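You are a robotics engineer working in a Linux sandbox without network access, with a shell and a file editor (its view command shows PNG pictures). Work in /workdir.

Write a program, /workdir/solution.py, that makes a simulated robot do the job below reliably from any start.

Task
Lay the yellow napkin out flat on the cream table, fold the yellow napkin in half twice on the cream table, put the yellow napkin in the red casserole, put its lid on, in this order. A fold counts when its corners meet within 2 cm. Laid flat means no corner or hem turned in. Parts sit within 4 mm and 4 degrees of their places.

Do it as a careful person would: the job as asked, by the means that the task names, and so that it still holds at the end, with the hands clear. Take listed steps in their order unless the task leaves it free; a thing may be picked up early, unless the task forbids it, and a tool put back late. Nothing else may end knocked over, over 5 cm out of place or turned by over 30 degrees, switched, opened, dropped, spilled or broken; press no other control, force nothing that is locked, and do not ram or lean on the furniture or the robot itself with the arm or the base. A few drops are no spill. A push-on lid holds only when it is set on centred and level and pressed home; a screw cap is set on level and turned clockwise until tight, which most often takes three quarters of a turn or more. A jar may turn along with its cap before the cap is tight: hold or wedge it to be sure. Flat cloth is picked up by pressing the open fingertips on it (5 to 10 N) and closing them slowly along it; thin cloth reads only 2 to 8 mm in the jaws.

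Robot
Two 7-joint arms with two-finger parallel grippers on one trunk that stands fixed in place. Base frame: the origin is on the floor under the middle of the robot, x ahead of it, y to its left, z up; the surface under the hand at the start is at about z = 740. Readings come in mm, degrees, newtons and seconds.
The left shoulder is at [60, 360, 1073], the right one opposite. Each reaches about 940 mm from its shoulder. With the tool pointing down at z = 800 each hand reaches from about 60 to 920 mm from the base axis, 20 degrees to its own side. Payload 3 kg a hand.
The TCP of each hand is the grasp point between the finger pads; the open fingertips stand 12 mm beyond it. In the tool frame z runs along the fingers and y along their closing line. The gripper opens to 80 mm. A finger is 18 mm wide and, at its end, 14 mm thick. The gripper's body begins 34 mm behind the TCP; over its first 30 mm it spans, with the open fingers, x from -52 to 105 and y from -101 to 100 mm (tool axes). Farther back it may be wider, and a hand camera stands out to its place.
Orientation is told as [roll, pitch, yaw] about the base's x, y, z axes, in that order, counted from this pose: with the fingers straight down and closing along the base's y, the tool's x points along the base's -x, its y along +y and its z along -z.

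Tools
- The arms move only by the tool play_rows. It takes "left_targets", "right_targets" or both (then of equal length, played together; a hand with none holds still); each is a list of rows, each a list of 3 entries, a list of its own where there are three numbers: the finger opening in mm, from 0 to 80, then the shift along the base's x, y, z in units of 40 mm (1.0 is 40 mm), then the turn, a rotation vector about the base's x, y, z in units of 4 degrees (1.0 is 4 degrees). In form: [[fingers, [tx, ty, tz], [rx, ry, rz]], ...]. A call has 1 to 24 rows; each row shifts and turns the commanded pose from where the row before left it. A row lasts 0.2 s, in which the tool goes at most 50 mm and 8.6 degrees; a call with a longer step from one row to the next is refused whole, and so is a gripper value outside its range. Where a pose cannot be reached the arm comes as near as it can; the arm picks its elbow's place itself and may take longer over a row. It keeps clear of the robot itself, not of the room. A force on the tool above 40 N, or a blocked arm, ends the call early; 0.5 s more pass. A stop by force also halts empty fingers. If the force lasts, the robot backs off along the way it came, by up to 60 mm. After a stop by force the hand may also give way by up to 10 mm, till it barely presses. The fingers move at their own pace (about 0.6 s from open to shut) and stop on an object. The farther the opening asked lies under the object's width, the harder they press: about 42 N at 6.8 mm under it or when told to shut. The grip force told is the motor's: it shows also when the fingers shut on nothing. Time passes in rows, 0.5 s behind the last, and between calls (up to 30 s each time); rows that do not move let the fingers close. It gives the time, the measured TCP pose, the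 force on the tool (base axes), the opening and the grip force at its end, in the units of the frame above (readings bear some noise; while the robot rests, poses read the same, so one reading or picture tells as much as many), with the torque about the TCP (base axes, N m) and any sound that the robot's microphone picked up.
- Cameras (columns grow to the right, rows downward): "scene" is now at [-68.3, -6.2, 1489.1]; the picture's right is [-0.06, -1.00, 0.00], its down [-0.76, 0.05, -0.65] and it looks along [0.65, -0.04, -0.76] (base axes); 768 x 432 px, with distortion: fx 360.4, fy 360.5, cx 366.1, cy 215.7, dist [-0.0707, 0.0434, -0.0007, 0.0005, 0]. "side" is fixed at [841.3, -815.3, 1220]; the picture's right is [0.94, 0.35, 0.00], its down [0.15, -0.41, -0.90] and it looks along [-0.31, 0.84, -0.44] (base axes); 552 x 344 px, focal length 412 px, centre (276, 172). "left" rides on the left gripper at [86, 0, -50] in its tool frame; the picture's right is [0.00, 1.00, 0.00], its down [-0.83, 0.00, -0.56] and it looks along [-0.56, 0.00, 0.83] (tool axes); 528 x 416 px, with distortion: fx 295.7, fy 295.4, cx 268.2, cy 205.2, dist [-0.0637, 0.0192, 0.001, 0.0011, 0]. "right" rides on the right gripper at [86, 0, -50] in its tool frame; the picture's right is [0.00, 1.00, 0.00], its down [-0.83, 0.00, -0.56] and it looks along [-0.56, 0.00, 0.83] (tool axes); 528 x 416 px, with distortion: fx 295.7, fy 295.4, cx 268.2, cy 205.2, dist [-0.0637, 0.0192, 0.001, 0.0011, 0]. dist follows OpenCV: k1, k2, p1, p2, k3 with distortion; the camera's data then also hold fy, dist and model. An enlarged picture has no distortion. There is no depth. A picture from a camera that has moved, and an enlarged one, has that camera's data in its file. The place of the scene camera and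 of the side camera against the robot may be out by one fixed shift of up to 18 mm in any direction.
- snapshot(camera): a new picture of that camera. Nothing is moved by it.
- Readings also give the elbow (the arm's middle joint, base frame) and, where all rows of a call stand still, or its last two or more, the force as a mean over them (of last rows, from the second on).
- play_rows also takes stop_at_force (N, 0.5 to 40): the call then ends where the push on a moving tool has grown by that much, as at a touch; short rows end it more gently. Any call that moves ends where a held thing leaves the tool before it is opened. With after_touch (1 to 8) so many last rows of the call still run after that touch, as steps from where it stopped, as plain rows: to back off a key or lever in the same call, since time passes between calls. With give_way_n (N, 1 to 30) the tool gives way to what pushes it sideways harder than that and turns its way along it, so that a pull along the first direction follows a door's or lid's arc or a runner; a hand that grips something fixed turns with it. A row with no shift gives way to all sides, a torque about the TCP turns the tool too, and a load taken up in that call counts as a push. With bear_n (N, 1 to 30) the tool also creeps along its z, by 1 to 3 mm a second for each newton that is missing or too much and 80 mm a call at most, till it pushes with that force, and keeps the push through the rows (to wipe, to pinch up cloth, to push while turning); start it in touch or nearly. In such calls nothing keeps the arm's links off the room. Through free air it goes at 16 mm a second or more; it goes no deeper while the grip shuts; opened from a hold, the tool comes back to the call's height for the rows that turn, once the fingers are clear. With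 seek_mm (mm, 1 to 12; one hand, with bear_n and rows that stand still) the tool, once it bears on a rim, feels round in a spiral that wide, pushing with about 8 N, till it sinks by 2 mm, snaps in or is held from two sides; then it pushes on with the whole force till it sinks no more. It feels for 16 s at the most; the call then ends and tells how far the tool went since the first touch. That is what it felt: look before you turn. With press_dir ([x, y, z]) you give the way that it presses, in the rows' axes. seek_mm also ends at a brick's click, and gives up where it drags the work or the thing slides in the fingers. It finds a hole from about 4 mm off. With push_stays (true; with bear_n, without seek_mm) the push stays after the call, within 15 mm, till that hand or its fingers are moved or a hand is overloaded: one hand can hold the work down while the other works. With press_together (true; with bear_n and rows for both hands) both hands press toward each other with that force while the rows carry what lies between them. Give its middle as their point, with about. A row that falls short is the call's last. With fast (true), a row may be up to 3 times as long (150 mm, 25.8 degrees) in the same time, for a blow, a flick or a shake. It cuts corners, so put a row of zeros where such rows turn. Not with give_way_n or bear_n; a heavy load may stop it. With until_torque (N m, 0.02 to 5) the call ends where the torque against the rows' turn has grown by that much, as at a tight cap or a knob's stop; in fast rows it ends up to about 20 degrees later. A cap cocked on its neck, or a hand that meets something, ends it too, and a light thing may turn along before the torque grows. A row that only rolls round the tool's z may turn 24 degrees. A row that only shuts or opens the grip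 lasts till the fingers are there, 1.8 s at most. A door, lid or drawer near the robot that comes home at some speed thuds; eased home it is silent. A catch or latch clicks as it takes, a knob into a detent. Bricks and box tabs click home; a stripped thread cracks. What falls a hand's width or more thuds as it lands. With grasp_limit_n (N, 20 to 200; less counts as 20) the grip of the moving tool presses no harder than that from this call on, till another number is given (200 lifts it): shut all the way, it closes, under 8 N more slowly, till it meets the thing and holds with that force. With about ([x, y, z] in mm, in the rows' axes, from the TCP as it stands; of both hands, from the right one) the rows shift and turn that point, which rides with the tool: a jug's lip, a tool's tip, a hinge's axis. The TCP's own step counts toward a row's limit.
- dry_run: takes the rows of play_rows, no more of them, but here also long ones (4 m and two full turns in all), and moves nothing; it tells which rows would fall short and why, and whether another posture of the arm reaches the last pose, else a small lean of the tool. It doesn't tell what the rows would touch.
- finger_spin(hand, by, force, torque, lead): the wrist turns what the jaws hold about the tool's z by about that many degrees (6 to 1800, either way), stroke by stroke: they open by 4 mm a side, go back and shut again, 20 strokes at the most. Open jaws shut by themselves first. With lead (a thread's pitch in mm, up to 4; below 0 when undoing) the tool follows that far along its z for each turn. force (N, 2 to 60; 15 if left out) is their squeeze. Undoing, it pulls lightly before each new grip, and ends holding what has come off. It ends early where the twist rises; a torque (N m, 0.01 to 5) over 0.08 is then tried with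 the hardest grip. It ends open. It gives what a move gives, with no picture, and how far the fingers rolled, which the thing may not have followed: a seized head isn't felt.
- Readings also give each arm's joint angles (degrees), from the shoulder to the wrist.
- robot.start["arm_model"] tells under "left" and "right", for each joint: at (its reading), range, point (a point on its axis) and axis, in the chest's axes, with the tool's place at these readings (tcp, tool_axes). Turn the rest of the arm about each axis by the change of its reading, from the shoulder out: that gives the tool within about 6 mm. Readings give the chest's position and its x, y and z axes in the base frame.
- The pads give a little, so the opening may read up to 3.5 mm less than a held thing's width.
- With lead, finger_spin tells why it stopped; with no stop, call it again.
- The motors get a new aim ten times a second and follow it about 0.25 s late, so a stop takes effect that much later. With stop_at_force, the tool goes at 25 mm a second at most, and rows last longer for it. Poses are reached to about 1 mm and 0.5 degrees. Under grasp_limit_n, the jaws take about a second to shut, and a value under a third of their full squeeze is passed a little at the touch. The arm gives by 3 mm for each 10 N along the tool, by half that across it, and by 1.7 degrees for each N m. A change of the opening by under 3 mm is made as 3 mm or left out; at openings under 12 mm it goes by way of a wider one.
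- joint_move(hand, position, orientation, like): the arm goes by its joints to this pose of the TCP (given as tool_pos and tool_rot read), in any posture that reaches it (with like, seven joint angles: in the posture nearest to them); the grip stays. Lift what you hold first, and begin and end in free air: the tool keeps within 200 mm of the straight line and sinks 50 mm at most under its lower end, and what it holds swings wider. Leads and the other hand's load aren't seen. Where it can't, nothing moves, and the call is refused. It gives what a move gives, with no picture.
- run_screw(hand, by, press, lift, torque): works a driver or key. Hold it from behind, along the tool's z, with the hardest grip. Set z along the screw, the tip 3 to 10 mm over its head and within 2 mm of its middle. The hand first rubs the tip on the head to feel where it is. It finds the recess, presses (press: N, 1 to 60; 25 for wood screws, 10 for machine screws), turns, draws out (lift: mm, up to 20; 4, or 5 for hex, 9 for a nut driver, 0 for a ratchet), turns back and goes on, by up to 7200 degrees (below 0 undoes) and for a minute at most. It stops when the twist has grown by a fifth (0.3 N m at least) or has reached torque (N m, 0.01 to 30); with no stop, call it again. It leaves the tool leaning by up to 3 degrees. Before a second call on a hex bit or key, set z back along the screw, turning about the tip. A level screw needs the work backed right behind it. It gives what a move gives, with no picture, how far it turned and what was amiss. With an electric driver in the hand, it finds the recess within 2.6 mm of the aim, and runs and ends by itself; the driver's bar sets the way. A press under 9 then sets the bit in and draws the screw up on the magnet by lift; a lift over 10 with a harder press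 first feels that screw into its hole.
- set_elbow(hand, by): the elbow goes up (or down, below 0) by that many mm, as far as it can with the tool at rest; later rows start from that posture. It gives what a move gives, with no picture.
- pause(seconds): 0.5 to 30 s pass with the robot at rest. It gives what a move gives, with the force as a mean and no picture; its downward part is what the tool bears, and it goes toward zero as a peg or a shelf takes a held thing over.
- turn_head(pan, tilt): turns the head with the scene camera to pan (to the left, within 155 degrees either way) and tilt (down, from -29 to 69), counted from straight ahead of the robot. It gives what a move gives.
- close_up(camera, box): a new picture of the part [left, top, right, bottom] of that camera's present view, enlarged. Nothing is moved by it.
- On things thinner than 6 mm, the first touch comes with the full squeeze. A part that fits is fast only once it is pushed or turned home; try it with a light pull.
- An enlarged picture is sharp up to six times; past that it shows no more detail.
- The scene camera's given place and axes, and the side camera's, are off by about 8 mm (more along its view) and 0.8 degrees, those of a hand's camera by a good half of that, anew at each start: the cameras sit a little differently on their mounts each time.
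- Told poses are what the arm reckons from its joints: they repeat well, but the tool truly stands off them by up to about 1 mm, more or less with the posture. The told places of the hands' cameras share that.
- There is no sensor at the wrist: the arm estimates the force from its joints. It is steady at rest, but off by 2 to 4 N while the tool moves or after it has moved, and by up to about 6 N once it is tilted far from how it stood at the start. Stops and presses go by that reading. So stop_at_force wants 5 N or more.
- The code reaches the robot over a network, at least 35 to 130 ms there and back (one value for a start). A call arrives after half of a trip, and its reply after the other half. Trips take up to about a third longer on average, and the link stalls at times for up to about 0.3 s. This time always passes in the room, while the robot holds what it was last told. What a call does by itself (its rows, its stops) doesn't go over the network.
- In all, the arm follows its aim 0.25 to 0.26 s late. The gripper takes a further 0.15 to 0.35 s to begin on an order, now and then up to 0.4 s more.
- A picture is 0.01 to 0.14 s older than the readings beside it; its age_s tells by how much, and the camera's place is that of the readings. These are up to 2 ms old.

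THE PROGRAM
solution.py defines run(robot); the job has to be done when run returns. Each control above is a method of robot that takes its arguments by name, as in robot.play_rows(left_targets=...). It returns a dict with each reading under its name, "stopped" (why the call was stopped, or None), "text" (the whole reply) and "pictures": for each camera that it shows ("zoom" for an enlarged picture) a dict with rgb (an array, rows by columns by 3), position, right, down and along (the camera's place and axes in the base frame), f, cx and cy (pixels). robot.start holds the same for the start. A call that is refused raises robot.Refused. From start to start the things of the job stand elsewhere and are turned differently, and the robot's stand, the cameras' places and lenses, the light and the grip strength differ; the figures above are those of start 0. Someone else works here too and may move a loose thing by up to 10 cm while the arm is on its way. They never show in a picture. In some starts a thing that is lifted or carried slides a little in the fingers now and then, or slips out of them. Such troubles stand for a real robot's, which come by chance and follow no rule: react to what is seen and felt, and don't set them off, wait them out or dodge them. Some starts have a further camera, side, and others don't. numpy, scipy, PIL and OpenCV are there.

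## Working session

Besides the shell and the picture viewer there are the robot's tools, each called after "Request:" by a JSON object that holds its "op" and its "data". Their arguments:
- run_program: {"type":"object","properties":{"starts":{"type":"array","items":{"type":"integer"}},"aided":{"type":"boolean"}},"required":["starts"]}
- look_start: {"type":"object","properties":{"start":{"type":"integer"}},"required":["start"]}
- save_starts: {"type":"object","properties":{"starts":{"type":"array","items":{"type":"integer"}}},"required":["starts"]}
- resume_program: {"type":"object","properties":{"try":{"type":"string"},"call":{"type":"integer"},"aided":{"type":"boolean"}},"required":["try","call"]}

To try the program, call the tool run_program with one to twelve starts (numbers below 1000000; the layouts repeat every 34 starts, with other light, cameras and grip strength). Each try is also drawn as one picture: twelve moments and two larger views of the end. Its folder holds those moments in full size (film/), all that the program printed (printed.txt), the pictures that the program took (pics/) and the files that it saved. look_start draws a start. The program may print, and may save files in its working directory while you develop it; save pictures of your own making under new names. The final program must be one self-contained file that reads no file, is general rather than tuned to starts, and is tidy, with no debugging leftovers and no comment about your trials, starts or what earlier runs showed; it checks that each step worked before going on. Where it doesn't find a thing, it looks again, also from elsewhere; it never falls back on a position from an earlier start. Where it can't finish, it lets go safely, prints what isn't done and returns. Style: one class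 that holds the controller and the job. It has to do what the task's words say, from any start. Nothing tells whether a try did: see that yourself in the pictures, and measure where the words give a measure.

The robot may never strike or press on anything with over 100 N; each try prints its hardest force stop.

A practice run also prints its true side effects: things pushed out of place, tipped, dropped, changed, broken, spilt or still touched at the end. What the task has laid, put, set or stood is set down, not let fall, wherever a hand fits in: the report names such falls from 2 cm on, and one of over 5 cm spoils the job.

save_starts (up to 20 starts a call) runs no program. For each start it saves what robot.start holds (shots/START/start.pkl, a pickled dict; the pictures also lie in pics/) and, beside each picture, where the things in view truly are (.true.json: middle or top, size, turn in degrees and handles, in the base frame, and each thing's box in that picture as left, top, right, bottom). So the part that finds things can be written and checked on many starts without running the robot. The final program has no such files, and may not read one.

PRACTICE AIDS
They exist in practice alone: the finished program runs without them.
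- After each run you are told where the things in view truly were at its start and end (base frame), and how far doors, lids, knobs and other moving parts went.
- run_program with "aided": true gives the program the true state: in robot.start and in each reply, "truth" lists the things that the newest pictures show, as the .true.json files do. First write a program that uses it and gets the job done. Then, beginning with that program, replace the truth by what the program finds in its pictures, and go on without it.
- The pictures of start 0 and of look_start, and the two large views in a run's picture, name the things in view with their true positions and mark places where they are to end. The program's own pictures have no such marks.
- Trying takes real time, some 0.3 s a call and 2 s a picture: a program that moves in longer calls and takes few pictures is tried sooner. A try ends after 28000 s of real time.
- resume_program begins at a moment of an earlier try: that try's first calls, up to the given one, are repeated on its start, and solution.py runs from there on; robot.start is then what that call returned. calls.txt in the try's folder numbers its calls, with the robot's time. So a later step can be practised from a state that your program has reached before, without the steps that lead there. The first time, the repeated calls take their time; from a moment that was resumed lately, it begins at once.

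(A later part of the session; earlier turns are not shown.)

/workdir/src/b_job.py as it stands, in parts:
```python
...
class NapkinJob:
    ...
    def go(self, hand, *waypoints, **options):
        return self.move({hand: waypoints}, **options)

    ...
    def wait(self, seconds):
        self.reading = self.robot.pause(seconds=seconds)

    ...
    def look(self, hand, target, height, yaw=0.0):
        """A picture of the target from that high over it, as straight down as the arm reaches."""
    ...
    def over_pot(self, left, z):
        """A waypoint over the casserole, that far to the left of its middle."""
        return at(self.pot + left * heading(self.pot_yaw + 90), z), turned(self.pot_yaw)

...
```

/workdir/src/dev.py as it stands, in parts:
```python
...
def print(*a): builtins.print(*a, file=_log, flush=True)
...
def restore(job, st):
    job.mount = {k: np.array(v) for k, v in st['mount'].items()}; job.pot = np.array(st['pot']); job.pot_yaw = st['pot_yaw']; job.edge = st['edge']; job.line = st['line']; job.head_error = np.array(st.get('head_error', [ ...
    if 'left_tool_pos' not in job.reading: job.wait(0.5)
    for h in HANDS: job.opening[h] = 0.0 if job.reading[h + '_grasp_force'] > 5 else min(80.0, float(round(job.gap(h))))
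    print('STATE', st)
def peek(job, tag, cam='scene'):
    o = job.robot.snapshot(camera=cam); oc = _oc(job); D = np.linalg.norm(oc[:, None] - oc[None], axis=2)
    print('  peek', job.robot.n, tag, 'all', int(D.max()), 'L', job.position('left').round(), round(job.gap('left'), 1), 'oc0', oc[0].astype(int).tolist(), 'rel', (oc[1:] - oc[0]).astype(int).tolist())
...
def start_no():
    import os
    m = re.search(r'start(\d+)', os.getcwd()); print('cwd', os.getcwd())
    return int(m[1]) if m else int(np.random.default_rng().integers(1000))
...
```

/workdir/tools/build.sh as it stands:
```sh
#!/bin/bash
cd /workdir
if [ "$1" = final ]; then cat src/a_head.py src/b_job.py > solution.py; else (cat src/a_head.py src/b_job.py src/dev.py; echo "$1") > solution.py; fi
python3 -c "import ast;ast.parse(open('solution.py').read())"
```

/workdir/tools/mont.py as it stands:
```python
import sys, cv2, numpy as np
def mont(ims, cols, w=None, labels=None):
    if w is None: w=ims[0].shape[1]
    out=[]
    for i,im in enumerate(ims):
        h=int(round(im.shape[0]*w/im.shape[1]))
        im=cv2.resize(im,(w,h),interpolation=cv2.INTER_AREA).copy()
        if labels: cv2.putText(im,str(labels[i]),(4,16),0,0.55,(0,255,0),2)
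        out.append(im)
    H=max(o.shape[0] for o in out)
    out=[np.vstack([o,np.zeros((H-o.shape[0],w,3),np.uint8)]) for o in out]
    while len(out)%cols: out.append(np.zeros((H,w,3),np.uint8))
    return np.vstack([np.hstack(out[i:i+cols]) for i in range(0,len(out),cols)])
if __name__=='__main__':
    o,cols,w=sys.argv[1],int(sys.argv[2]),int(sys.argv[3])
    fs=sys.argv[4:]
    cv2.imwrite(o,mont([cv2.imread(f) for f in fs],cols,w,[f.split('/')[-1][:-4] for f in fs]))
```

Request:
{"op": "run_program", "data": {"starts": [138,139,140,141,142,143,144,145,146,147,148,149], "aided": true}}

```text
start 138: the program ran to its end; ended at 342 s after 153 calls; force stops 0; side effects: none; picture: runs/100_start138/film.png
truly, at the start (base frame, mm): yellow napkin middle [682.0, -289.0, 746.0], its own corners [[610.0, -296.0, 741.0], [518.0, -404.0, 743.0], [688.0, -223.0, 748.0], [869.0, -205.0, 749.0]], 54% lying open; cream table top [647.0, 345.0, 740.0], turned -90.0 degrees; hot box top [415.0, -20.0, 748.0], turned -90.0 degrees; red casserole lid middle [730.0, 27.0, 763.0], turned 17.0 degrees; red casserole middle [415.0, -20.0, 775.0], turned -90.0 degrees
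truly, at the end (base frame, mm): yellow napkin middle [415.0, -17.0, 752.0], its own corners [[343.0, -80.0, 749.0], [351.0, -86.0, 750.0], [356.0, -95.0, 751.0], [348.0, -94.0, 752.0]], 28% lying open; cream table top [647.0, 345.0, 740.0], turned -90.0 degrees; hot box top [415.0, -20.0, 748.0], turned -90.0 degrees; red casserole lid middle [730.0, 27.0, 763.0], turned 17.0 degrees; red casserole middle [415.0, -20.0, 775.0], turned -90.0 degrees

start 139: the program ran to its end; ended at 322 s after 147 calls; force stops 0; side effects: none; picture: runs/100_start139/film.png
truly, at the start (base frame, mm): yellow napkin middle [592.0, -320.0, 746.0], its own corners [[512.0, -321.0, 741.0], [416.0, -415.0, 743.0], [607.0, -257.0, 753.0], [785.0, -259.0, 754.0]], 53% lying open; cream table top [647.0, 295.0, 740.0], turned -90.0 degrees; hot box top [415.0, -70.0, 748.0], turned -90.0 degrees; red casserole lid middle [771.0, -48.0, 763.0], turned 113.0 degrees; red casserole middle [415.0, -70.0, 775.0], turned -90.0 degrees
truly, at the end (base frame, mm): yellow napkin middle [416.0, -70.0, 752.0], its own corners [[343.0, -131.0, 749.0], [352.0, -145.0, 749.0], [353.0, -142.0, 750.0], [347.0, -144.0, 751.0]], 27% lying open; cream table top [647.0, 295.0, 740.0], turned -90.0 degrees; hot box top [415.0, -70.0, 748.0], turned -90.0 degrees; red casserole lid middle [771.0, -48.0, 763.0], turned 113.0 degrees; red casserole middle [415.0, -70.0, 775.0], turned -90.0 degrees

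start 140: the program ran to its end; ended at 322 s after 153 calls; force stops 0; side effects: none; picture: runs/100_start140/film.png
truly, at the start (base frame, mm): yellow napkin middle [685.0, -290.0, 745.0], its own corners [[603.0, -281.0, 741.0], [506.0, -380.0, 743.0], [699.0, -228.0, 743.0], [880.0, -235.0, 755.0]], 53% lying open; cream table top [647.0, 345.0, 740.0], turned -90.0 degrees; hot box top [415.0, -20.0, 748.0], turned -90.0 degrees; red casserole lid middle [742.0, 46.0, 763.0], turned -30.0 degrees; red casserole middle [415.0, -20.0, 775.0], turned -90.0 degrees
truly, at the end (base frame, mm): yellow napkin middle [413.0, -20.0, 752.0], its own corners [[336.0, -81.0, 749.0], [343.0, -87.0, 749.0], [346.0, -90.0, 750.0], [339.0, -87.0, 752.0]], 26% lying open; cream table top [647.0, 345.0, 740.0], turned -90.0 degrees; hot box top [415.0, -20.0, 748.0], turned -90.0 degrees; red casserole lid middle [742.0, 46.0, 763.0], turned -30.0 degrees; red casserole middle [415.0, -20.0, 775.0], turned -90.0 degrees

start 141: the program ran to its end; ended at 942 s after 448 calls; force stops 0; side effects: none; picture: runs/100_start141/film.png
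truly, at the start (base frame, mm): yellow napkin middle [658.0, -383.0, 745.0], its own corners [[579.0, -384.0, 741.0], [490.0, -491.0, 742.0], [665.0, -319.0, 743.0], [848.0, -306.0, 751.0]], 54% lying open; cream table top [647.0, 245.0, 740.0], turned -90.0 degrees; hot box top [415.0, -120.0, 748.0], turned -90.0 degrees; red casserole lid middle [789.0, -56.0, 763.0], turned 97.0 degrees; red casserole middle [415.0, -120.0, 775.0], turned -90.0 degrees
truly, at the end (base frame, mm): yellow napkin middle [411.0, -121.0, 752.0], its own corners [[342.0, -196.0, 750.0], [343.0, -196.0, 750.0], [341.0, -193.0, 755.0], [347.0, -183.0, 749.0]], 28% lying open; cream table top [647.0, 245.0, 740.0], turned -90.0 degrees; hot box top [415.0, -120.0, 748.0], turned -90.0 degrees; red casserole lid middle [789.0, -56.0, 763.0], turned 97.0 degrees; red casserole middle [415.0, -120.0, 775.0], turned -90.0 degrees

start 142: the program ran to its end; ended at 297 s after 141 calls; force stops 0; side effects: none; picture: runs/100_start142/film.png
truly, at the start (base frame, mm): yellow napkin middle [674.0, -274.0, 746.0], its own corners [[599.0, -276.0, 741.0], [495.0, -367.0, 745.0], [691.0, -209.0, 753.0], [870.0, -220.0, 750.0]], 51% lying open; cream table top [647.0, 345.0, 740.0], turned -90.0 degrees; hot box top [415.0, -20.0, 748.0], turned -90.0 degrees; red casserole lid middle [753.0, 4.0, 763.0], turned -112.0 degrees; red casserole middle [415.0, -20.0, 775.0], turned -90.0 degrees
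truly, at the end (base frame, mm): yellow napkin middle [414.0, 4.0, 753.0], its own corners [[331.0, -40.0, 749.0], [351.0, -72.0, 749.0], [353.0, -75.0, 749.0], [348.0, -73.0, 750.0]], 29% lying open; cream table top [647.0, 345.0, 740.0], turned -90.0 degrees; hot box top [415.0, -20.0, 748.0], turned -90.0 degrees; red casserole lid middle [753.0, 4.0, 763.0], turned -112.0 degrees; red casserole middle [415.0, -20.0, 775.0], turned -90.0 degrees

start 143: the program ran to its end; ended at 294 s after 141 calls; force stops 0; side effects: none; picture: runs/100_start143/film.png
truly, at the start (base frame, mm): yellow napkin middle [650.0, -396.0, 746.0], its own corners [[585.0, -403.0, 741.0], [476.0, -499.0, 741.0], [655.0, -334.0, 742.0], [842.0, -322.0, 748.0]], 56% lying open; cream table top [647.0, 245.0, 740.0], turned -90.0 degrees; hot box top [415.0, -120.0, 748.0], turned -90.0 degrees; red casserole lid middle [786.0, -94.0, 763.0], turned 161.0 degrees; red casserole middle [415.0, -120.0, 775.0], turned -90.0 degrees
truly, at the end (base frame, mm): yellow napkin middle [414.0, -118.0, 752.0], its own corners [[341.0, -180.0, 749.0], [349.0, -187.0, 749.0], [354.0, -192.0, 751.0], [344.0, -191.0, 752.0]], 28% lying open; cream table top [647.0, 245.0, 740.0], turned -90.0 degrees; hot box top [415.0, -119.0, 748.0], turned -90.0 degrees; red casserole lid middle [786.0, -94.0, 763.0], turned 161.0 degrees; red casserole middle [415.0, -119.0, 775.0], turned -90.0 degrees

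start 144: the program ran to its end; ended at 311 s after 146 calls; force stops 0; side effects: none; picture: runs/100_start144/film.png
truly, at the start (base frame, mm): yellow napkin middle [687.0, -239.0, 746.0], its own corners [[611.0, -233.0, 741.0], [502.0, -316.0, 742.0], [705.0, -179.0, 743.0], [886.0, -194.0, 750.0]], 54% lying open; cream table top [647.0, 395.0, 740.0], turned -90.0 degrees; hot box top [415.0, 30.0, 748.0], turned -90.0 degrees; red casserole lid middle [722.0, 110.0, 763.0], turned -121.0 degrees; red casserole middle [415.0, 30.0, 775.0], turned -90.0 degrees
truly, at the end (base frame, mm): yellow napkin middle [415.0, 36.0, 752.0], its own corners [[344.0, -28.0, 749.0], [355.0, -37.0, 749.0], [349.0, -37.0, 749.0], [343.0, -36.0, 751.0]], 27% lying open; cream table top [647.0, 395.0, 740.0], turned -90.0 degrees; hot box top [415.0, 30.0, 748.0], turned -90.0 degrees; red casserole lid middle [722.0, 110.0, 763.0], turned -121.0 degrees; red casserole middle [415.0, 30.0, 775.0], turned -90.0 degrees

start 145: the program ran to its end; ended at 297 s after 141 calls; force stops 0; side effects: none; picture: runs/100_start145/film.png
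truly, at the start (base frame, mm): yellow napkin middle [649.0, -285.0, 746.0], its own corners [[574.0, -272.0, 741.0], [458.0, -346.0, 743.0], [669.0, -223.0, 750.0], [851.0, -260.0, 750.0]], 53% lying open; cream table top [647.0, 345.0, 740.0], turned -90.0 degrees; hot box top [415.0, -20.0, 748.0], turned -90.0 degrees; red casserole lid middle [769.0, 88.0, 763.0], turned 63.0 degrees; red casserole middle [415.0, -20.0, 775.0], turned -90.0 degrees
truly, at the end (base frame, mm): yellow napkin middle [413.0, -15.0, 752.0], its own corners [[341.0, -80.0, 749.0], [351.0, -86.0, 749.0], [351.0, -89.0, 750.0], [348.0, -93.0, 751.0]], 27% lying open; cream table top [647.0, 345.0, 740.0], turned -90.0 degrees; hot box top [415.0, -20.0, 748.0], turned -90.0 degrees; red casserole lid middle [769.0, 88.0, 763.0], turned 63.0 degrees; red casserole middle [415.0, -20.0, 775.0], turned -90.0 degrees

start 146: the program ran to its end; ended at 287 s after 140 calls; force stops 0; side effects: none; picture: runs/100_start146/film.png
truly, at the start (base frame, mm): yellow napkin middle [690.0, -265.0, 746.0], its own corners [[619.0, -248.0, 741.0], [498.0, -324.0, 742.0], [717.0, -207.0, 743.0], [893.0, -240.0, 749.0]], 55% lying open; cream table top [647.0, 345.0, 740.0], turned -90.0 degrees; hot box top [415.0, -20.0, 748.0], turned -90.0 degrees; red casserole lid middle [713.0, 100.0, 763.0], turned 30.0 degrees; red casserole middle [415.0, -20.0, 775.0], turned -90.0 degrees
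truly, at the end (base frame, mm): yellow napkin middle [417.0, -21.0, 752.0], its own corners [[347.0, -85.0, 749.0], [353.0, -95.0, 749.0], [356.0, -95.0, 750.0], [351.0, -96.0, 751.0]], 27% lying open; cream table top [647.0, 345.0, 740.0], turned -90.0 degrees; hot box top [415.0, -20.0, 748.0], turned -90.0 degrees; red casserole lid middle [713.0, 100.0, 763.0], turned 30.0 degrees; red casserole middle [415.0, -20.0, 775.0], turned -90.0 degrees

start 147: the program ran to its end; ended at 312 s after 141 calls; force stops 0; side effects: none; picture: runs/100_start147/film.png
truly, at the start (base frame, mm): yellow napkin middle [644.0, -293.0, 746.0], its own corners [[568.0, -304.0, 741.0], [480.0, -406.0, 742.0], [649.0, -229.0, 747.0], [829.0, -210.0, 752.0]], 52% lying open; cream table top [647.0, 345.0, 740.0], turned -90.0 degrees; hot box top [415.0, -20.0, 748.0], turned -90.0 degrees; red casserole lid middle [733.0, 42.0, 763.0], turned -137.0 degrees; red casserole middle [415.0, -20.0, 775.0], turned -90.0 degrees
truly, at the end (base frame, mm): yellow napkin middle [413.0, -12.0, 752.0], its own corners [[343.0, -79.0, 749.0], [346.0, -83.0, 749.0], [349.0, -83.0, 750.0], [343.0, -85.0, 751.0]], 27% lying open; cream table top [647.0, 345.0, 740.0], turned -90.0 degrees; hot box top [415.0, -19.0, 748.0], turned -90.0 degrees; red casserole lid middle [733.0, 42.0, 763.0], turned -137.0 degrees; red casserole middle [415.0, -19.0, 775.0], turned -90.0 degrees

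start 148: the program ran to its end; ended at 291 s after 141 calls; force stops 0; side effects: none; picture: runs/100_start148/film.png
truly, at the start (base frame, mm): yellow napkin middle [650.0, -231.0, 746.0], its own corners [[575.0, -235.0, 741.0], [475.0, -328.0, 742.0], [660.0, -168.0, 743.0], [842.0, -163.0, 750.0]], 52% lying open; cream table top [647.0, 395.0, 740.0], turned -90.0 degrees; hot box top [415.0, 30.0, 748.0], turned -90.0 degrees; red casserole lid middle [721.0, 108.0, 763.0], turned -87.0 degrees; red casserole middle [415.0, 30.0, 775.0], turned -90.0 degrees
truly, at the end (base frame, mm): yellow napkin middle [415.0, 33.0, 752.0], its own corners [[346.0, -31.0, 749.0], [350.0, -35.0, 749.0], [353.0, -42.0, 749.0], [347.0, -44.0, 751.0]], 27% lying open; cream table top [647.0, 395.0, 740.0], turned -90.0 degrees; hot box top [415.0, 30.0, 748.0], turned -90.0 degrees; red casserole lid middle [721.0, 108.0, 763.0], turned -87.0 degrees; red casserole middle [415.0, 30.0, 775.0], turned -90.0 degrees

start 149: the program ran to its end; ended at 293 s after 141 calls; force stops 0; side effects: none; picture: runs/100_start149/film.png
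truly, at the start (base frame, mm): yellow napkin middle [736.0, -316.0, 745.0], its own corners [[659.0, -308.0, 741.0], [557.0, -409.0, 744.0], [755.0, -250.0, 747.0], [933.0, -260.0, 750.0]], 54% lying open; cream table top [697.0, 295.0, 740.0], turned -90.0 degrees; hot box top [465.0, -70.0, 748.0], turned -90.0 degrees; red casserole lid middle [763.0, -71.0, 763.0], turned -83.0 degrees; red casserole middle [465.0, -70.0, 775.0], turned -90.0 degrees
truly, at the end (base frame, mm): yellow napkin middle [463.0, -70.0, 752.0], its own corners [[392.0, -130.0, 749.0], [398.0, -145.0, 749.0], [399.0, -141.0, 750.0], [395.0, -144.0, 752.0]], 27% lying open; cream table top [697.0, 295.0, 740.0], turned -90.0 degrees; hot box top [465.0, -70.0, 748.0], turned -90.0 degrees; red casserole lid middle [763.0, -71.0, 763.0], turned -83.0 degrees; red casserole middle [465.0, -70.0, 775.0], turned -90.0 degrees
```

```bash
cd /workdir; cat > tools/f2.sh <<'E'
#!/bin/bash
for d in $(ls -d /workdir/runs/$1* | sort -V); do echo == ${d##*_}; grep -E -A1 "pic.*(second_fold|inpot${2:+|$2})|FAIL" $d/log.txt | grep -E "pic|box|FAIL" | sed 's/np.float64//g; s/, /,/g; s/ call [0-9]*//; s/open [0-9.]* //' | cut -c1-170; done
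E
chmod +x tools/f2.sh; tools/f2.sh 100 "line_up"
```

```text
== start138
  pic 22 line_up_strip top 755 pair 7 all 300 oc [[527,566,741],[522,569,742],[234,625,742],[232,620,737]]
  box [[229,622],[528,566],[548,712],[247,770]] [304. 147. 306. 149.] 0.976
  pic 23 line_up_strip top 754 pair 6 all 298 oc [[525,567,741],[521,570,742],[234,625,741],[232,621,737]]
  box [[228,622],[526,566],[547,713],[246,770]] [304. 148. 306. 149.] 0.978
  pic 24 line_up_strip top 755 pair 8 all 292 oc [[521,612,741],[516,614,742],[229,615,729],[232,610,723]]
  box [[238,611],[523,611],[516,760],[244,760]] [285. 149. 272. 149.] 0.978
  pic 25 second_fold top 763 pair 5 all 9 oc [[521,612,741],[517,613,742],[518,616,742],[515,608,743]]
  box [[373,603],[521,608],[529,762],[374,758]] [148. 154. 154. 155.] 0.975
  pic 28 inpot top 769 pair 10 all 20 oc [[343,-80,749],[351,-86,750],[356,-95,751],[348,-94,752]]
  box [[343,-97],[499,-96],[483,53],[334,55]] [156. 150. 149. 153.] 0.954
== start139
  pic 22 line_up_strip top 754 pair 7 all 285 oc [[516,615,741],[512,617,742],[232,619,720],[232,613,717]]
  box [[242,613],[516,614],[510,762],[245,762]] [274. 148. 266. 148.] 0.988
  pic 23 line_up_strip top 755 pair 7 all 291 oc [[519,613,741],[516,615,742],[230,619,726],[229,613,723]]
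  box [[237,614],[520,612],[514,761],[236,762]] [283. 149. 278. 147.] 0.987
  pic 24 second_fold top 757 pair 7 all 10 oc [[519,614,741],[517,615,742],[512,618,743],[510,611,744]]
  box [[371,602],[519,611],[521,764],[366,757]] [148. 153. 155. 155.] 0.953
  pic 27 inpot top 770 pair 14 all 17 oc [[343,-131,749],[352,-145,749],[353,-142,750],[347,-144,751]]
  box [[341,-145],[498,-152],[487,0],[337,7]] [157. 153. 150. 152.] 0.942
== start140
  pic 22 line_up_strip top 756 pair 7 all 298 oc [[525,564,743],[521,565,743],[234,628,744],[233,624,738]]
  box [[231,627],[528,563],[552,708],[255,774]] [303. 147. 304. 148.] 0.978
  pic 23 line_up_strip top 756 pair 9 all 296 oc [[523,596,743],[519,596,743],[228,620,737],[231,615,730]]
  box [[232,618],[527,595],[531,743],[235,766]] [295. 149. 296. 148.] 0.977
  pic 24 line_up_strip top 756 pair 8 all 295 oc [[523,607,743],[519,607,743],[228,619,735],[231,614,729]]
  box [[234,617],[527,606],[525,754],[236,765]] [293. 148. 290. 148.] 0.983
  pic 25 second_fold top 762 pair 16 all 24 oc [[523,607,741],[519,607,742],[514,606,742],[501,597,745]]
  box [[370,600],[526,599],[531,754],[377,755]] [157. 155. 155. 155.] 0.936
  pic 28 inpot top 773 pair 7 all 13 oc [[336,-81,749],[343,-87,749],[346,-90,750],[339,-87,752]]
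  box [[335,-92],[491,-103],[488,48],[340,58]] [157. 151. 148. 149.] 0.943
== start141
  pic 22 line_up_strip top 756 pair 6 all 290 oc [[520,612,741],[516,614,742],[231,615,727],[231,610,723]]
  box [[238,612],[521,613],[516,760],[244,760]] [283. 147. 272. 149.] 0.985
  pic 23 second_fold top 771 pair 5 all 8 oc [[519,611,741],[515,614,742],[514,617,743],[515,610,744]]
  box [[381,600],[518,612],[532,760],[373,760]] [138. 148. 159. 160.] 0.946
FAIL second_fold 121 249 RuntimeError("the fold's corners do not meet")
FAIL first_fold 255 527 RuntimeError("the fold's corners do not meet")
  pic 68 line_up_strip top 753 pair 12 all 295 oc [[518,619,749],[224,614,731],[229,613,720],[510,618,748]]
  box [[230,613],[520,617],[516,764],[247,764]] [290. 148. 270. 152.] 0.985
  pic 69 second_fold top 757 pair 13 all 16 oc [[518,618,746],[520,630,743],[512,622,755],[511,617,745]]
  box [[366,605],[521,615],[516,773],[363,758]] [155. 158. 153. 153.] 0.983
  pic 72 inpot top 770 pair 13 all 14 oc [[342,-196,750],[343,-196,750],[341,-193,755],[347,-183,749]]
  box [[338,-195],[488,-201],[483,-48],[332,-40]] [150. 154. 151. 155.] 0.958
== start142
  pic 22 line_up_strip top 755 pair 6 all 293 oc [[519,613,741],[515,616,742],[229,617,727],[227,613,723]]
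  box [[241,613],[522,611],[515,760],[244,760]] [280. 150. 271. 147.] 0.978
  pic 23 second_fold top 770 pair 6 all 10 oc [[515,609,741],[512,611,742],[519,612,742],[516,603,741]]
  box [[382,601],[521,603],[540,750],[381,758]] [139. 149. 159. 157.] 0.982
  pic 26 inpot top 774 pair 37 all 41 oc [[331,-40,749],[351,-72,749],[353,-75,749],[348,-73,750]]
  box [[368,-78],[496,-87],[497,102],[346,104]] [129. 189. 151. 183.] 1.055
== start143
  pic 22 line_up_strip top 756 pair 6 all 290 oc [[519,612,742],[517,612,743],[229,616,726],[230,612,722]]
  box [[236,613],[521,612],[517,759],[232,764]] [285. 147. 286. 151.] 0.968
  pic 23 second_fold top 758 pair 9 all 11 oc [[519,612,741],[517,612,742],[514,617,743],[509,609,744]]
  box [[371,603],[520,609],[521,763],[369,756]] [149. 154. 152. 154.] 0.961
  pic 26 inpot top 770 pair 11 all 18 oc [[341,-180,749],[349,-187,749],[354,-192,751],[344,-191,752]]
  box [[340,-193],[497,-202],[484,-49],[337,-42]] [156. 153. 147. 152.] 0.946
== start144
  pic 22 line_up_strip top 756 pair 7 all 301 oc [[529,585,741],[522,587,742],[230,623,742],[231,618,737]]
  box [[230,621],[531,583],[540,731],[236,769]] [304. 148. 307. 148.] 0.973
  pic 23 line_up_strip top 756 pair 7 all 297 oc [[525,611,741],[518,613,742],[228,616,732],[230,611,729]]
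  box [[235,614],[528,609],[521,758],[245,761]] [293. 149. 276. 147.] 0.978
  pic 24 second_fold top 766 pair 13 all 16 oc [[525,611,741],[519,613,742],[523,609,743],[512,602,744]]
  box [[376,601],[526,598],[534,755],[383,756]] [150. 157. 152. 155.] 0.974
  pic 27 inpot top 771 pair 8 all 14 oc [[344,-28,749],[355,-37,749],[349,-37,749],[343,-36,751]]
  box [[345,-40],[495,-49],[484,105],[335,112]] [150. 154. 149. 152.] 0.954
== start145
  pic 22 line_up_strip top 756 pair 10 all 294 oc [[523,613,741],[514,617,742],[229,619,728],[230,612,725]]
  box [[240,616],[525,614],[515,764],[246,763]] [285. 150. 270. 148.] 0.975
  pic 23 second_fold top 767 pair 9 all 10 oc [[522,614,741],[515,617,742],[518,616,743],[514,608,743]]
  box [[375,608],[520,608],[530,762],[376,760]] [145. 154. 154. 153.] 0.984
  pic 26 inpot top 774 pair 12 all 15 oc [[341,-80,749],[351,-86,749],[351,-89,750],[348,-93,751]]
  box [[343,-94],[498,-92],[482,57],[331,57]] [154. 150. 151. 152.] 0.954
== start146
  pic 22 line_up_strip top 755 pair 8 all 288 oc [[517,609,742],[516,609,743],[230,618,726],[230,612,721]]
  box [[241,612],[520,607],[519,754],[245,762]] [279. 147. 274. 150.] 0.981
  pic 23 second_fold top 758 pair 7 all 9 oc [[517,608,741],[516,608,742],[512,614,743],[509,606,743]]
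  box [[371,599],[520,604],[524,759],[370,754]] [149. 155. 154. 154.] 0.947
  pic 26 inpot top 769 pair 12 all 13 oc [[347,-85,749],[353,-95,749],[356,-95,750],[351,-96,751]]
  box [[347,-97],[500,-98],[488,54],[336,53]] [154. 152. 152. 151.] 0.95
== start147
  pic 22 line_up_strip top 756 pair 6 all 290 oc [[520,613,741],[514,614,742],[230,617,725],[231,612,723]]
  box [[244,612],[523,613],[515,761],[246,762]] [280. 149. 269. 149.] 0.99
  pic 23 second_fold top 766 pair 7 all 11 oc [[520,612,741],[515,614,742],[518,620,743],[513,610,744]]
  box [[374,603],[521,610],[525,764],[372,759]] [148. 154. 154. 156.] 0.961
  pic 26 inpot top 771 pair 5 all 7 oc [[343,-79,749],[346,-83,749],[349,-83,750],[343,-85,751]]
  box [[343,-85],[495,-92],[484,61],[334,61]] [152. 154. 150. 146.] 0.967
== start148
  pic 22 line_up_strip top 756 pair 7 all 290 oc [[520,616,742],[515,616,743],[230,616,728],[231,611,723]]
  box [[236,613],[523,614],[516,762],[246,762]] [287. 148. 270. 149.] 0.976
  pic 23 second_fold top 761 pair 5 all 9 oc [[520,616,741],[515,616,742],[517,619,742],[513,611,743]]
  box [[374,605],[521,611],[526,765],[371,759]] [147. 155. 155. 154.] 0.974
  pic 26 inpot top 772 pair 7 all 13 oc [[346,-31,749],[350,-35,749],[353,-42,749],[347,-44,751]]
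  box [[346,-43],[497,-47],[484,104],[335,103]] [152. 152. 150. 146.] 0.97
== start149
  pic 22 line_up_strip top 755 pair 7 all 288 oc [[569,612,741],[567,612,742],[281,616,727],[282,611,722]]
  box [[289,612],[571,611],[566,758],[294,760]] [282. 147. 272. 149.] 0.99
  pic 23 second_fold top 757 pair 7 all 9 oc [[570,612,741],[568,612,742],[564,618,743],[562,610,744]]
  box [[423,601],[571,609],[571,764],[419,754]] [149. 155. 153. 154.] 0.949
  pic 26 inpot top 771 pair 13 all 16 oc [[392,-130,749],[398,-145,749],[399,-141,750],[395,-144,752]]
  box [[392,-144],[543,-151],[535,2],[385,6]] [152. 154. 150. 151.] 0.958
```

```bash
cd /workdir; cat tools/pv.py; ls runs/100_start142 runs/100_start140 | grep -E "pkl" | tr '\n' ' '; grep -A12 "pic 23" runs/100_start142/log.txt | cut -c1-200; python3 tools/pv.py 3 0 runs/100_start142/v2[3-6]*.pkl runs/100_start140/v2[45]*.pkl
```

```text
# pv.py out cols half files... : calibrated top views with outline, corners and truth
import sys,glob,pickle; sys.path.insert(0,'/workdir/tools')
exec(open('/workdir/src/a_head.py').read())
from mont import mont
np.set_printoptions(precision=1,suppress=True,linewidth=200)
def load(f):
    p,t=pickle.load(open(f,'rb')); return with_colours(p),{x['name']:x for x in t}
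def topview(f,half=230,n=400,raw=False):
    v,t=load(f); o,w=napkin_outline(v)
    if raw or o is None: return np.ascontiguousarray(v['rgb'][...,::-1])
    c=box_around(o)[0]; g=np.linspace(half,-half,n); uv=project(v,level_grid(c[0]+g,c[1]+g,742.)).astype(np.float32)
    im=cv2.remap(np.ascontiguousarray(v['rgb'][...,::-1]),uv[...,0],uv[...,1],cv2.INTER_CUBIC)
    P=lambda q:(int((half-(q[1]-c[1]))*n/2/half),int((half-(q[0]-c[0]))*n/2/half))
    for q in o[::9]: cv2.circle(im,P(q),0,(0,255,0),1)
    for k in outline_corners(v,o): cv2.putText(im,'%.2f'%k['real'],(P(k['point'])[0]-15,P(k['point'])[1]+16),0,0.45,(0,0,0),1)
    for i,q in enumerate(t.get('yellow napkin',{}).get('own_corners',[])): cv2.circle(im,P(q),3,(255,0,0),1); cv2.putText(im,str(i),P(q),0,0.5,(255,0,0),1)
    return im
if __name__=='__main__':
    fs=sys.argv[3:]; cols=int(sys.argv[1]); half=float(sys.argv[2])
    cv2.imwrite('/workdir/view/m0.png',mont([topview(f,half,raw=half==0) for f in fs],cols,min(400,1800//cols),[f.split('/')[-2].replace('start','')+' '+f.split('/')[-1][:11] for f in fs]))
v01_search_scene.pkl v10_search_scene.pkl v11_survey_left.pkl v12_search_scene.pkl v13_pick_up_right.pkl v14_take_hanging_tip_left.pkl v15_take_hanging_tip_left.pkl v16_take_hanging_tip_left.pkl v17_lay_triangle_left.pkl v18_spread_scene.pkl v19_draw_in_left.pkl v20_lay_flat_left.pkl v21_first_fold_left.pkl v22_line_up_strip_left.pkl v23_line_up_strip_left.pkl v24_line_up_strip_left.pkl v25_second_fold_left.pkl v26_stow_left.pkl v27_stow_scene.pkl v28_inpot_left.pkl v01_search_scene.pkl v10_search_scene.pkl v11_survey_left.pkl v12_search_scene.pkl v13_pick_up_right.pkl v14_take_hanging_tip_left.pkl v15_take_hanging_tip_left.pkl v16_take_hanging_tip_left.pkl v17_lay_triangle_left.pkl v18_spread_scene.pkl v19_draw_in_left.pkl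 v20_lay_flat_left.pkl v21_first_fold_left.pkl v22_line_up_strip_left.pkl v23_second_fold_left.pkl v24_stow_left.pkl v25_stow_scene.pkl v26_inpot_left.pkl   pic 23 call 121 second_fold open 0.27 top 770 pair 6 all 10 oc [[515, 609, 741], [512, 611, 742], [519, 612, 742], [516, 603, 741]]
  box [[382, 601], [521, 603], [540, 750], [381, 758]] [139. 149. 159. 157.] 0.982
second_fold 121 253   q [95, -42, -115, 104, -45, 89, -4] [-10, -28, -7, 148, -4, 59, -14]
  pic 24 call 127 stow open 0.27 top 757 pair 6 all 9 oc [[358, 614, 741], [355, 616, 742], [361, 616, 742], [358, 608, 741]]
take_overhang 131 274  gaps 5.8 79.9 L [233.3 683.4 744.8] R [ 429.8 -479.3 1059.9]
  pic 25 call 135 stow open 0.08 top 1022 pair 28 all 46 oc [[330, 122, 884], [342, 110, 871], [351, 106, 870], [345, 79, 876]]
  pic 26 call 141 inpot open 0.29 top 774 pair 37 all 41 oc [[331, -40, 749], [351, -72, 749], [353, -75, 749], [348, -73, 750]]
  box [[368, -78], [496, -87], [497, 102], [346, 104]] [129. 189. 151. 183.] 1.055
stow 141 297   q [52, 19, -16, 103, 20, 81, 28] [-10, -28, -7, 148, -4, 59, -14]
```

View /workdir/view/m0.png

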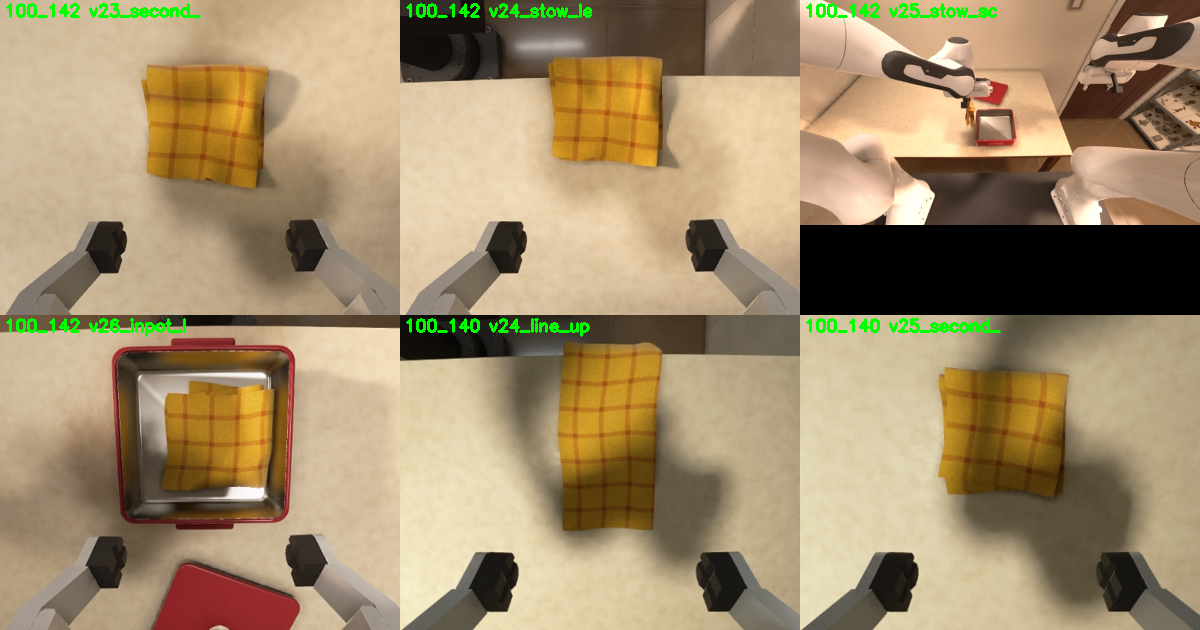

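```bash
cd /workdir; for d in runs/100_*; do echo == $d; grep -E "take_overhang|pic.* stow" $d/log.txt | sed 's/ R \[.*//; s/, /,/g' | cut -c1-170; done; grep -B3 -A3 "FAIL first" runs/100_start141/log.txt | cut -c1-200
```

```text
== runs/100_start138
take_overhang 126 281  gaps 2.2 79.7 L [233.4 671.5 746.2]
  pic 26 call 139 stow open 0.27 top 757 pair 6 all 9 oc [[369,610,741],[364,611,742],[365,613,742],[362,605,743]]
take_overhang 143 317  gaps 3.4 79.7 L [233.  679.5 746.4]
  pic 27 call 147 stow open 0.08 top 1015 pair 36 all 44 oc [[349,130,862],[354,126,863],[359,118,862],[343,88,873]]
== runs/100_start139
take_overhang 120 260  gaps 2.4 79.6 L [232.7 676.2 746.1]
  pic 25 call 133 stow open 0.27 top 754 pair 8 all 11 oc [[370,607,741],[367,609,742],[363,612,743],[360,605,744]]
take_overhang 137 297  gaps 3.1 79.6 L [232.7 677.8 747. ]
  pic 26 call 141 stow open 0.07 top 1012 pair 27 all 29 oc [[349,76,860],[355,73,858],[361,67,862],[343,49,870]]
== runs/100_start140
take_overhang 126 262  gaps 2.2 79.9 L [234.7 679.2 745.6]
  pic 26 call 139 stow open 0.28 top 762 pair 16 all 25 oc [[376,613,741],[372,613,742],[366,612,742],[353,603,745]]
take_overhang 143 298  gaps 3.3 79.9 L [234.7 684.4 746.5]
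  pic 27 call 147 stow open 0.07 top 1010 pair 35 all 48 oc [[350,134,859],[351,125,858],[354,118,860],[340,90,875]]
== runs/100_start141
take_overhang 114 234  gaps 2.4 79.9 L [233.  673.2 746.4]
take_overhang 421 883  gaps 2.4 79.9 L [233.4 674.6 746.2]
  pic 70 call 434 stow open 0.28 top 756 pair 12 all 16 oc [[375,610,745],[377,622,743],[369,614,753],[368,609,744]]
take_overhang 438 918  gaps 3.6 79.9 L [234.1 682.  746.1]
  pic 71 call 442 stow open 0.08 top 1011 pair 23 all 24 oc [[344,14,858],[347,13,858],[345,-8,866],[351,15,862]]
== runs/100_start142
take_overhang 114 238  gaps 2.0 79.9 L [233.5 675.6 746.5]
  pic 24 call 127 stow open 0.27 top 757 pair 6 all 9 oc [[358,614,741],[355,616,742],[361,616,742],[358,608,741]]
take_overhang 131 274  gaps 5.8 79.9 L [233.3 683.4 744.8]
  pic 25 call 135 stow open 0.08 top 1022 pair 28 all 46 oc [[330,122,884],[342,110,871],[351,106,870],[345,79,876]]
== runs/100_start143
take_overhang 114 232  gaps 2.2 79.9 L [233.4 674.9 746. ]
  pic 24 call 127 stow open 0.27 top 755 pair 9 all 11 oc [[367,606,741],[365,607,742],[362,612,743],[357,604,744]]
take_overhang 131 268  gaps 3.1 79.9 L [233.1 681.6 746.3]
  pic 25 call 135 stow open 0.07 top 1013 pair 30 all 37 oc [[345,25,863],[349,19,860],[359,12,863],[342,-10,875]]
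== runs/100_start144
take_overhang 119 252  gaps 2.4 79.9 L [233.7 676.2 745.3]
  pic 25 call 132 stow open 0.29 top 760 pair 14 all 17 oc [[367,613,741],[361,615,742],[365,611,743],[354,603,744]]
take_overhang 136 287  gaps 3.4 79.9 L [234.3 682.7 745.9]
  pic 26 call 140 stow open 0.07 top 1013 pair 22 all 24 oc [[346,171,863],[352,169,862],[353,166,861],[337,156,876]]
== runs/100_start145
take_overhang 114 236  gaps 2.2 80.0 L [233.4 677.1 746.5]
  pic 24 call 127 stow open 0.27 top 762 pair 9 all 11 oc [[369,609,741],[362,613,742],[365,611,743],[360,603,743]]
take_overhang 131 272  gaps 3.1 80.0 L [233.2 681.1 746.7]
  pic 25 call 135 stow open 0.07 top 1013 pair 35 all 45 oc [[347,130,860],[352,124,862],[353,118,862],[340,87,872]]
== runs/100_start146
take_overhang 113 228  gaps 2.4 79.8 L [234.5 673.3 746.7]
  pic 24 call 126 stow open 0.27 top 754 pair 9 all 10 oc [[370,608,741],[369,608,742],[364,613,743],[361,605,743]]
take_overhang 130 264  gaps 3.6 79.8 L [234.5 678.8 746.4]
  pic 25 call 134 stow open 0.08 top 1013 pair 33 all 39 oc [[346,119,864],[350,119,860],[361,111,864],[349,82,873]]
== runs/100_start147
take_overhang 114 251  gaps 2.5 80.0 L [234.4 674.  746.4]
  pic 24 call 127 stow open 0.27 top 764 pair 7 all 12 oc [[370,609,741],[365,610,742],[368,616,743],[362,606,744]]
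take_overhang 131 287  gaps 3.3 80.0 L [234.  679.5 746.8]
  pic 25 call 135 stow open 0.07 top 1014 pair 33 all 42 oc [[350,127,860],[351,120,860],[357,116,861],[346,87,871]]
== runs/100_start148
take_overhang 114 232  gaps 2.2 79.9 L [234.3 674.9 746.7]
  pic 24 call 127 stow open 0.27 top 759 pair 5 all 9 oc [[370,610,741],[365,610,742],[367,613,742],[363,605,743]]
take_overhang 131 268  gaps 3.2 79.9 L [234.6 679.9 746.3]
  pic 25 call 135 stow open 0.08 top 1014 pair 33 all 40 oc [[352,173,861],[356,167,860],[361,162,862],[344,135,871]]
== runs/100_start149
take_overhang 114 231  gaps 2.3 80.0 L [283.2 674.3 746.7]
  pic 24 call 127 stow open 0.27 top 758 pair 7 all 9 oc [[417,607,741],[415,607,742],[411,613,743],[409,605,744]]
take_overhang 131 268  gaps 3.1 80.0 L [284.2 682.3 747.1]
  pic 25 call 135 stow open 0.08 top 1011 pair 39 all 51 oc [[394,79,863],[396,74,860],[404,65,864],[394,29,874]]
pull_taut 249 508 250.8004984046084 gaps 1.9 2.2 L [404.2 526.8 935.1] R [403.7 276.  935.2]
  pic 42 call 255 first_fold open 0.53 top 756 pair 16 all 307 oc [[360, 245, 741], [359, 257, 741], [362, 552, 741], [364, 541, 752]]
  box [[358, 242], [508, 256], [511, 562], [361, 554]] [150. 306. 150. 311.] 0.972
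FAIL first_fold 255 527 RuntimeError("the fold's corners do not meet")
Starting over with the napkin: the fold's corners do not meet.
let_go 261 536  
  pic 44 call 265 pick_up open 0.53 top 756 pair 16 all 307 oc [[360, 245, 741], [359, 257, 741], [362, 552, 741], [364, 541, 752]]
```

```bash
cd /workdir; cat > tools/states.py <<'E'
import sys,glob,re,ast
out={}
for d in sorted(glob.glob(f'/workdir/runs/{sys.argv[1]}_start*')):
    for l in open(d+'/log.txt'):
        if l.startswith('STATE'): out[int(d.split('start')[-1])]=ast.literal_eval(re.sub(r'np.float64\(([^)]*)\)',r'\1',l[6:])); break
print('STATES =',out)
E
python3 tools/states.py 100 > exp/states100.py
cat > exp/paths.py <<'E'
PATHS = {
 'A': [(-85,900),(-76,884),(-45,856),(0,815),(36,783)],
 'B': [(-85,900),(-76,884),(-45,856),(0,815),(36,783),(50,783)],
 'C': [(-80,930),(-97,900),(-88,884),(-52,856),(-2,815),(34,783),(44,783)],
 'D': [(-80,930),(-97,900),(-85,886),(-40,872),(0,846),(30,812),(44,783)],
 'E': [(-80,930),(-105,898),(-100,886),(-50,874),(-5,846),(28,812),(44,783)],
}
def DEV(job):
    restore(job, STATES[start_no()])
    for k, p in PATHS.items():
        job.go('left', job.over_pot(p[0][0], 980), step=25); job.wait(1)
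        job.go('left', *[job.over_pot(*q) for q in p], step=12); peek(job, k)
        if k != 'E': job.go('left', job.over_pot(0, 850), job.over_pot(-30, 960), step=20)
    job.go("left", (None, None, 16), (None,), job.over_pot(76, 783), job.over_pot(76, 850), step=12)
    job.look('left', job.pot, 270); peek(job, 'end')
E
tools/build.sh "$(cat exp/states100.py exp/paths.py)"
```

```text
(no output)
```

Request:
{"op": "resume_program", "data": {"try": "100_start138", "call": 147, "aided": true}}

```text
start 138: the program ran to its end; ended at 389 s after 32 calls; force stops 0; side effects: none; picture: runs/101_start138/film.png
truly, at the start (base frame, mm): yellow napkin middle [682.0, -289.0, 746.0], its own corners [[610.0, -296.0, 741.0], [518.0, -404.0, 743.0], [688.0, -223.0, 748.0], [869.0, -205.0, 749.0]], 54% lying open; cream table top [647.0, 345.0, 740.0], turned -90.0 degrees; hot box top [415.0, -20.0, 748.0], turned -90.0 degrees; red casserole lid middle [730.0, 27.0, 763.0], turned 17.0 degrees; red casserole middle [415.0, -20.0, 775.0], turned -90.0 degrees
truly, at the end (base frame, mm): yellow napkin middle [414.0, -3.0, 752.0], its own corners [[341.0, -66.0, 749.0], [345.0, -73.0, 749.0], [351.0, -76.0, 751.0], [346.0, -77.0, 758.0]], 27% lying open; cream table top [647.0, 345.0, 740.0], turned -90.0 degrees; hot box top [415.0, -16.0, 748.0], turned -90.0 degrees; red casserole lid middle [730.0, 27.0, 763.0], turned 17.0 degrees; red casserole middle [415.0, -16.0, 775.0], turned -90.0 degrees
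```

Request:
{"op": "resume_program", "data": {"try": "100_start143", "call": 135, "aided": true}}

```text
start 143: the program ran to its end; ended at 340 s after 32 calls; force stops 0; side effects: none; picture: runs/102_start143/film.png
truly, at the start (base frame, mm): yellow napkin middle [650.0, -396.0, 746.0], its own corners [[585.0, -403.0, 741.0], [476.0, -499.0, 741.0], [655.0, -334.0, 742.0], [842.0, -322.0, 748.0]], 56% lying open; cream table top [647.0, 245.0, 740.0], turned -90.0 degrees; hot box top [415.0, -120.0, 748.0], turned -90.0 degrees; red casserole lid middle [786.0, -94.0, 763.0], turned 161.0 degrees; red casserole middle [415.0, -120.0, 775.0], turned -90.0 degrees
truly, at the end (base frame, mm): yellow napkin middle [414.0, -105.0, 752.0], its own corners [[335.0, -164.0, 749.0], [339.0, -172.0, 749.0], [351.0, -176.0, 751.0], [344.0, -174.0, 751.0]], 27% lying open; cream table top [647.0, 245.0, 740.0], turned -90.0 degrees; hot box top [414.0, -115.0, 748.0], turned -90.0 degrees; red casserole lid middle [786.0, -94.0, 763.0], turned 161.0 degrees; red casserole middle [414.0, -115.0, 775.0], turned -90.0 degrees
```

```bash
cd /workdir; grep -h peek runs/10[12]_*/log.txt
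```

```text
  peek 4 A all 17 L [415.  16. 784.] 3.0 oc0 [343, -80, 749] rel [[8, -6, 1], [12, -13, 1], [5, -14, 1]]
  peek 10 B all 14 L [414.  31. 782.] 3.0 oc0 [338, -62, 749] rel [[4, -7, 0], [10, -10, 2], [4, -11, 8]]
  peek 16 C all 12 L [414.  24. 783.] 3.0 oc0 [341, -69, 749] rel [[4, -9, 0], [8, -9, 1], [2, -12, 2]]
  peek 22 D all 12 L [415.  24. 784.] 3.0 oc0 [342, -70, 749] rel [[3, -6, 0], [8, -8, 2], [2, -10, 7]]
  peek 28 E all 16 L [415.  24. 783.] 3.0 oc0 [341, -69, 749] rel [[4, -8, 0], [10, -11, 2], [5, -13, 9]]
  peek 32 end all 15 L [470. -21. 998.] 80.0 oc0 [341, -66, 749] rel [[4, -7, 0], [10, -10, 2], [5, -11, 9]]
  peek 4 A all 16 L [415. -84. 783.] 3.0 oc0 [340, -178, 749] rel [[7, -7, 0], [11, -12, 2], [2, -11, 3]]
  peek 10 B all 21 L [414. -69. 783.] 3.0 oc0 [330, -158, 749] rel [[9, -13, 0], [16, -15, 1], [10, -15, 3]]
  peek 16 C all 19 L [415. -75. 784.] 3.0 oc0 [333, -165, 749] rel [[5, -10, 0], [14, -14, 2], [9, -14, 3]]
  peek 22 D all 19 L [415. -76. 783.] 3.0 oc0 [336, -169, 749] rel [[4, -9, 0], [15, -12, 2], [8, -10, 2]]
  peek 28 E all 19 L [416. -76. 784.] 3.0 oc0 [336, -168, 749] rel [[4, -8, 0], [15, -12, 2], [9, -11, 2]]
  peek 32 end all 20 L [ 471. -119.  998.] 80.0 oc0 [335, -164, 749] rel [[4, -8, 0], [16, -12, 2], [9, -10, 2]]
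```

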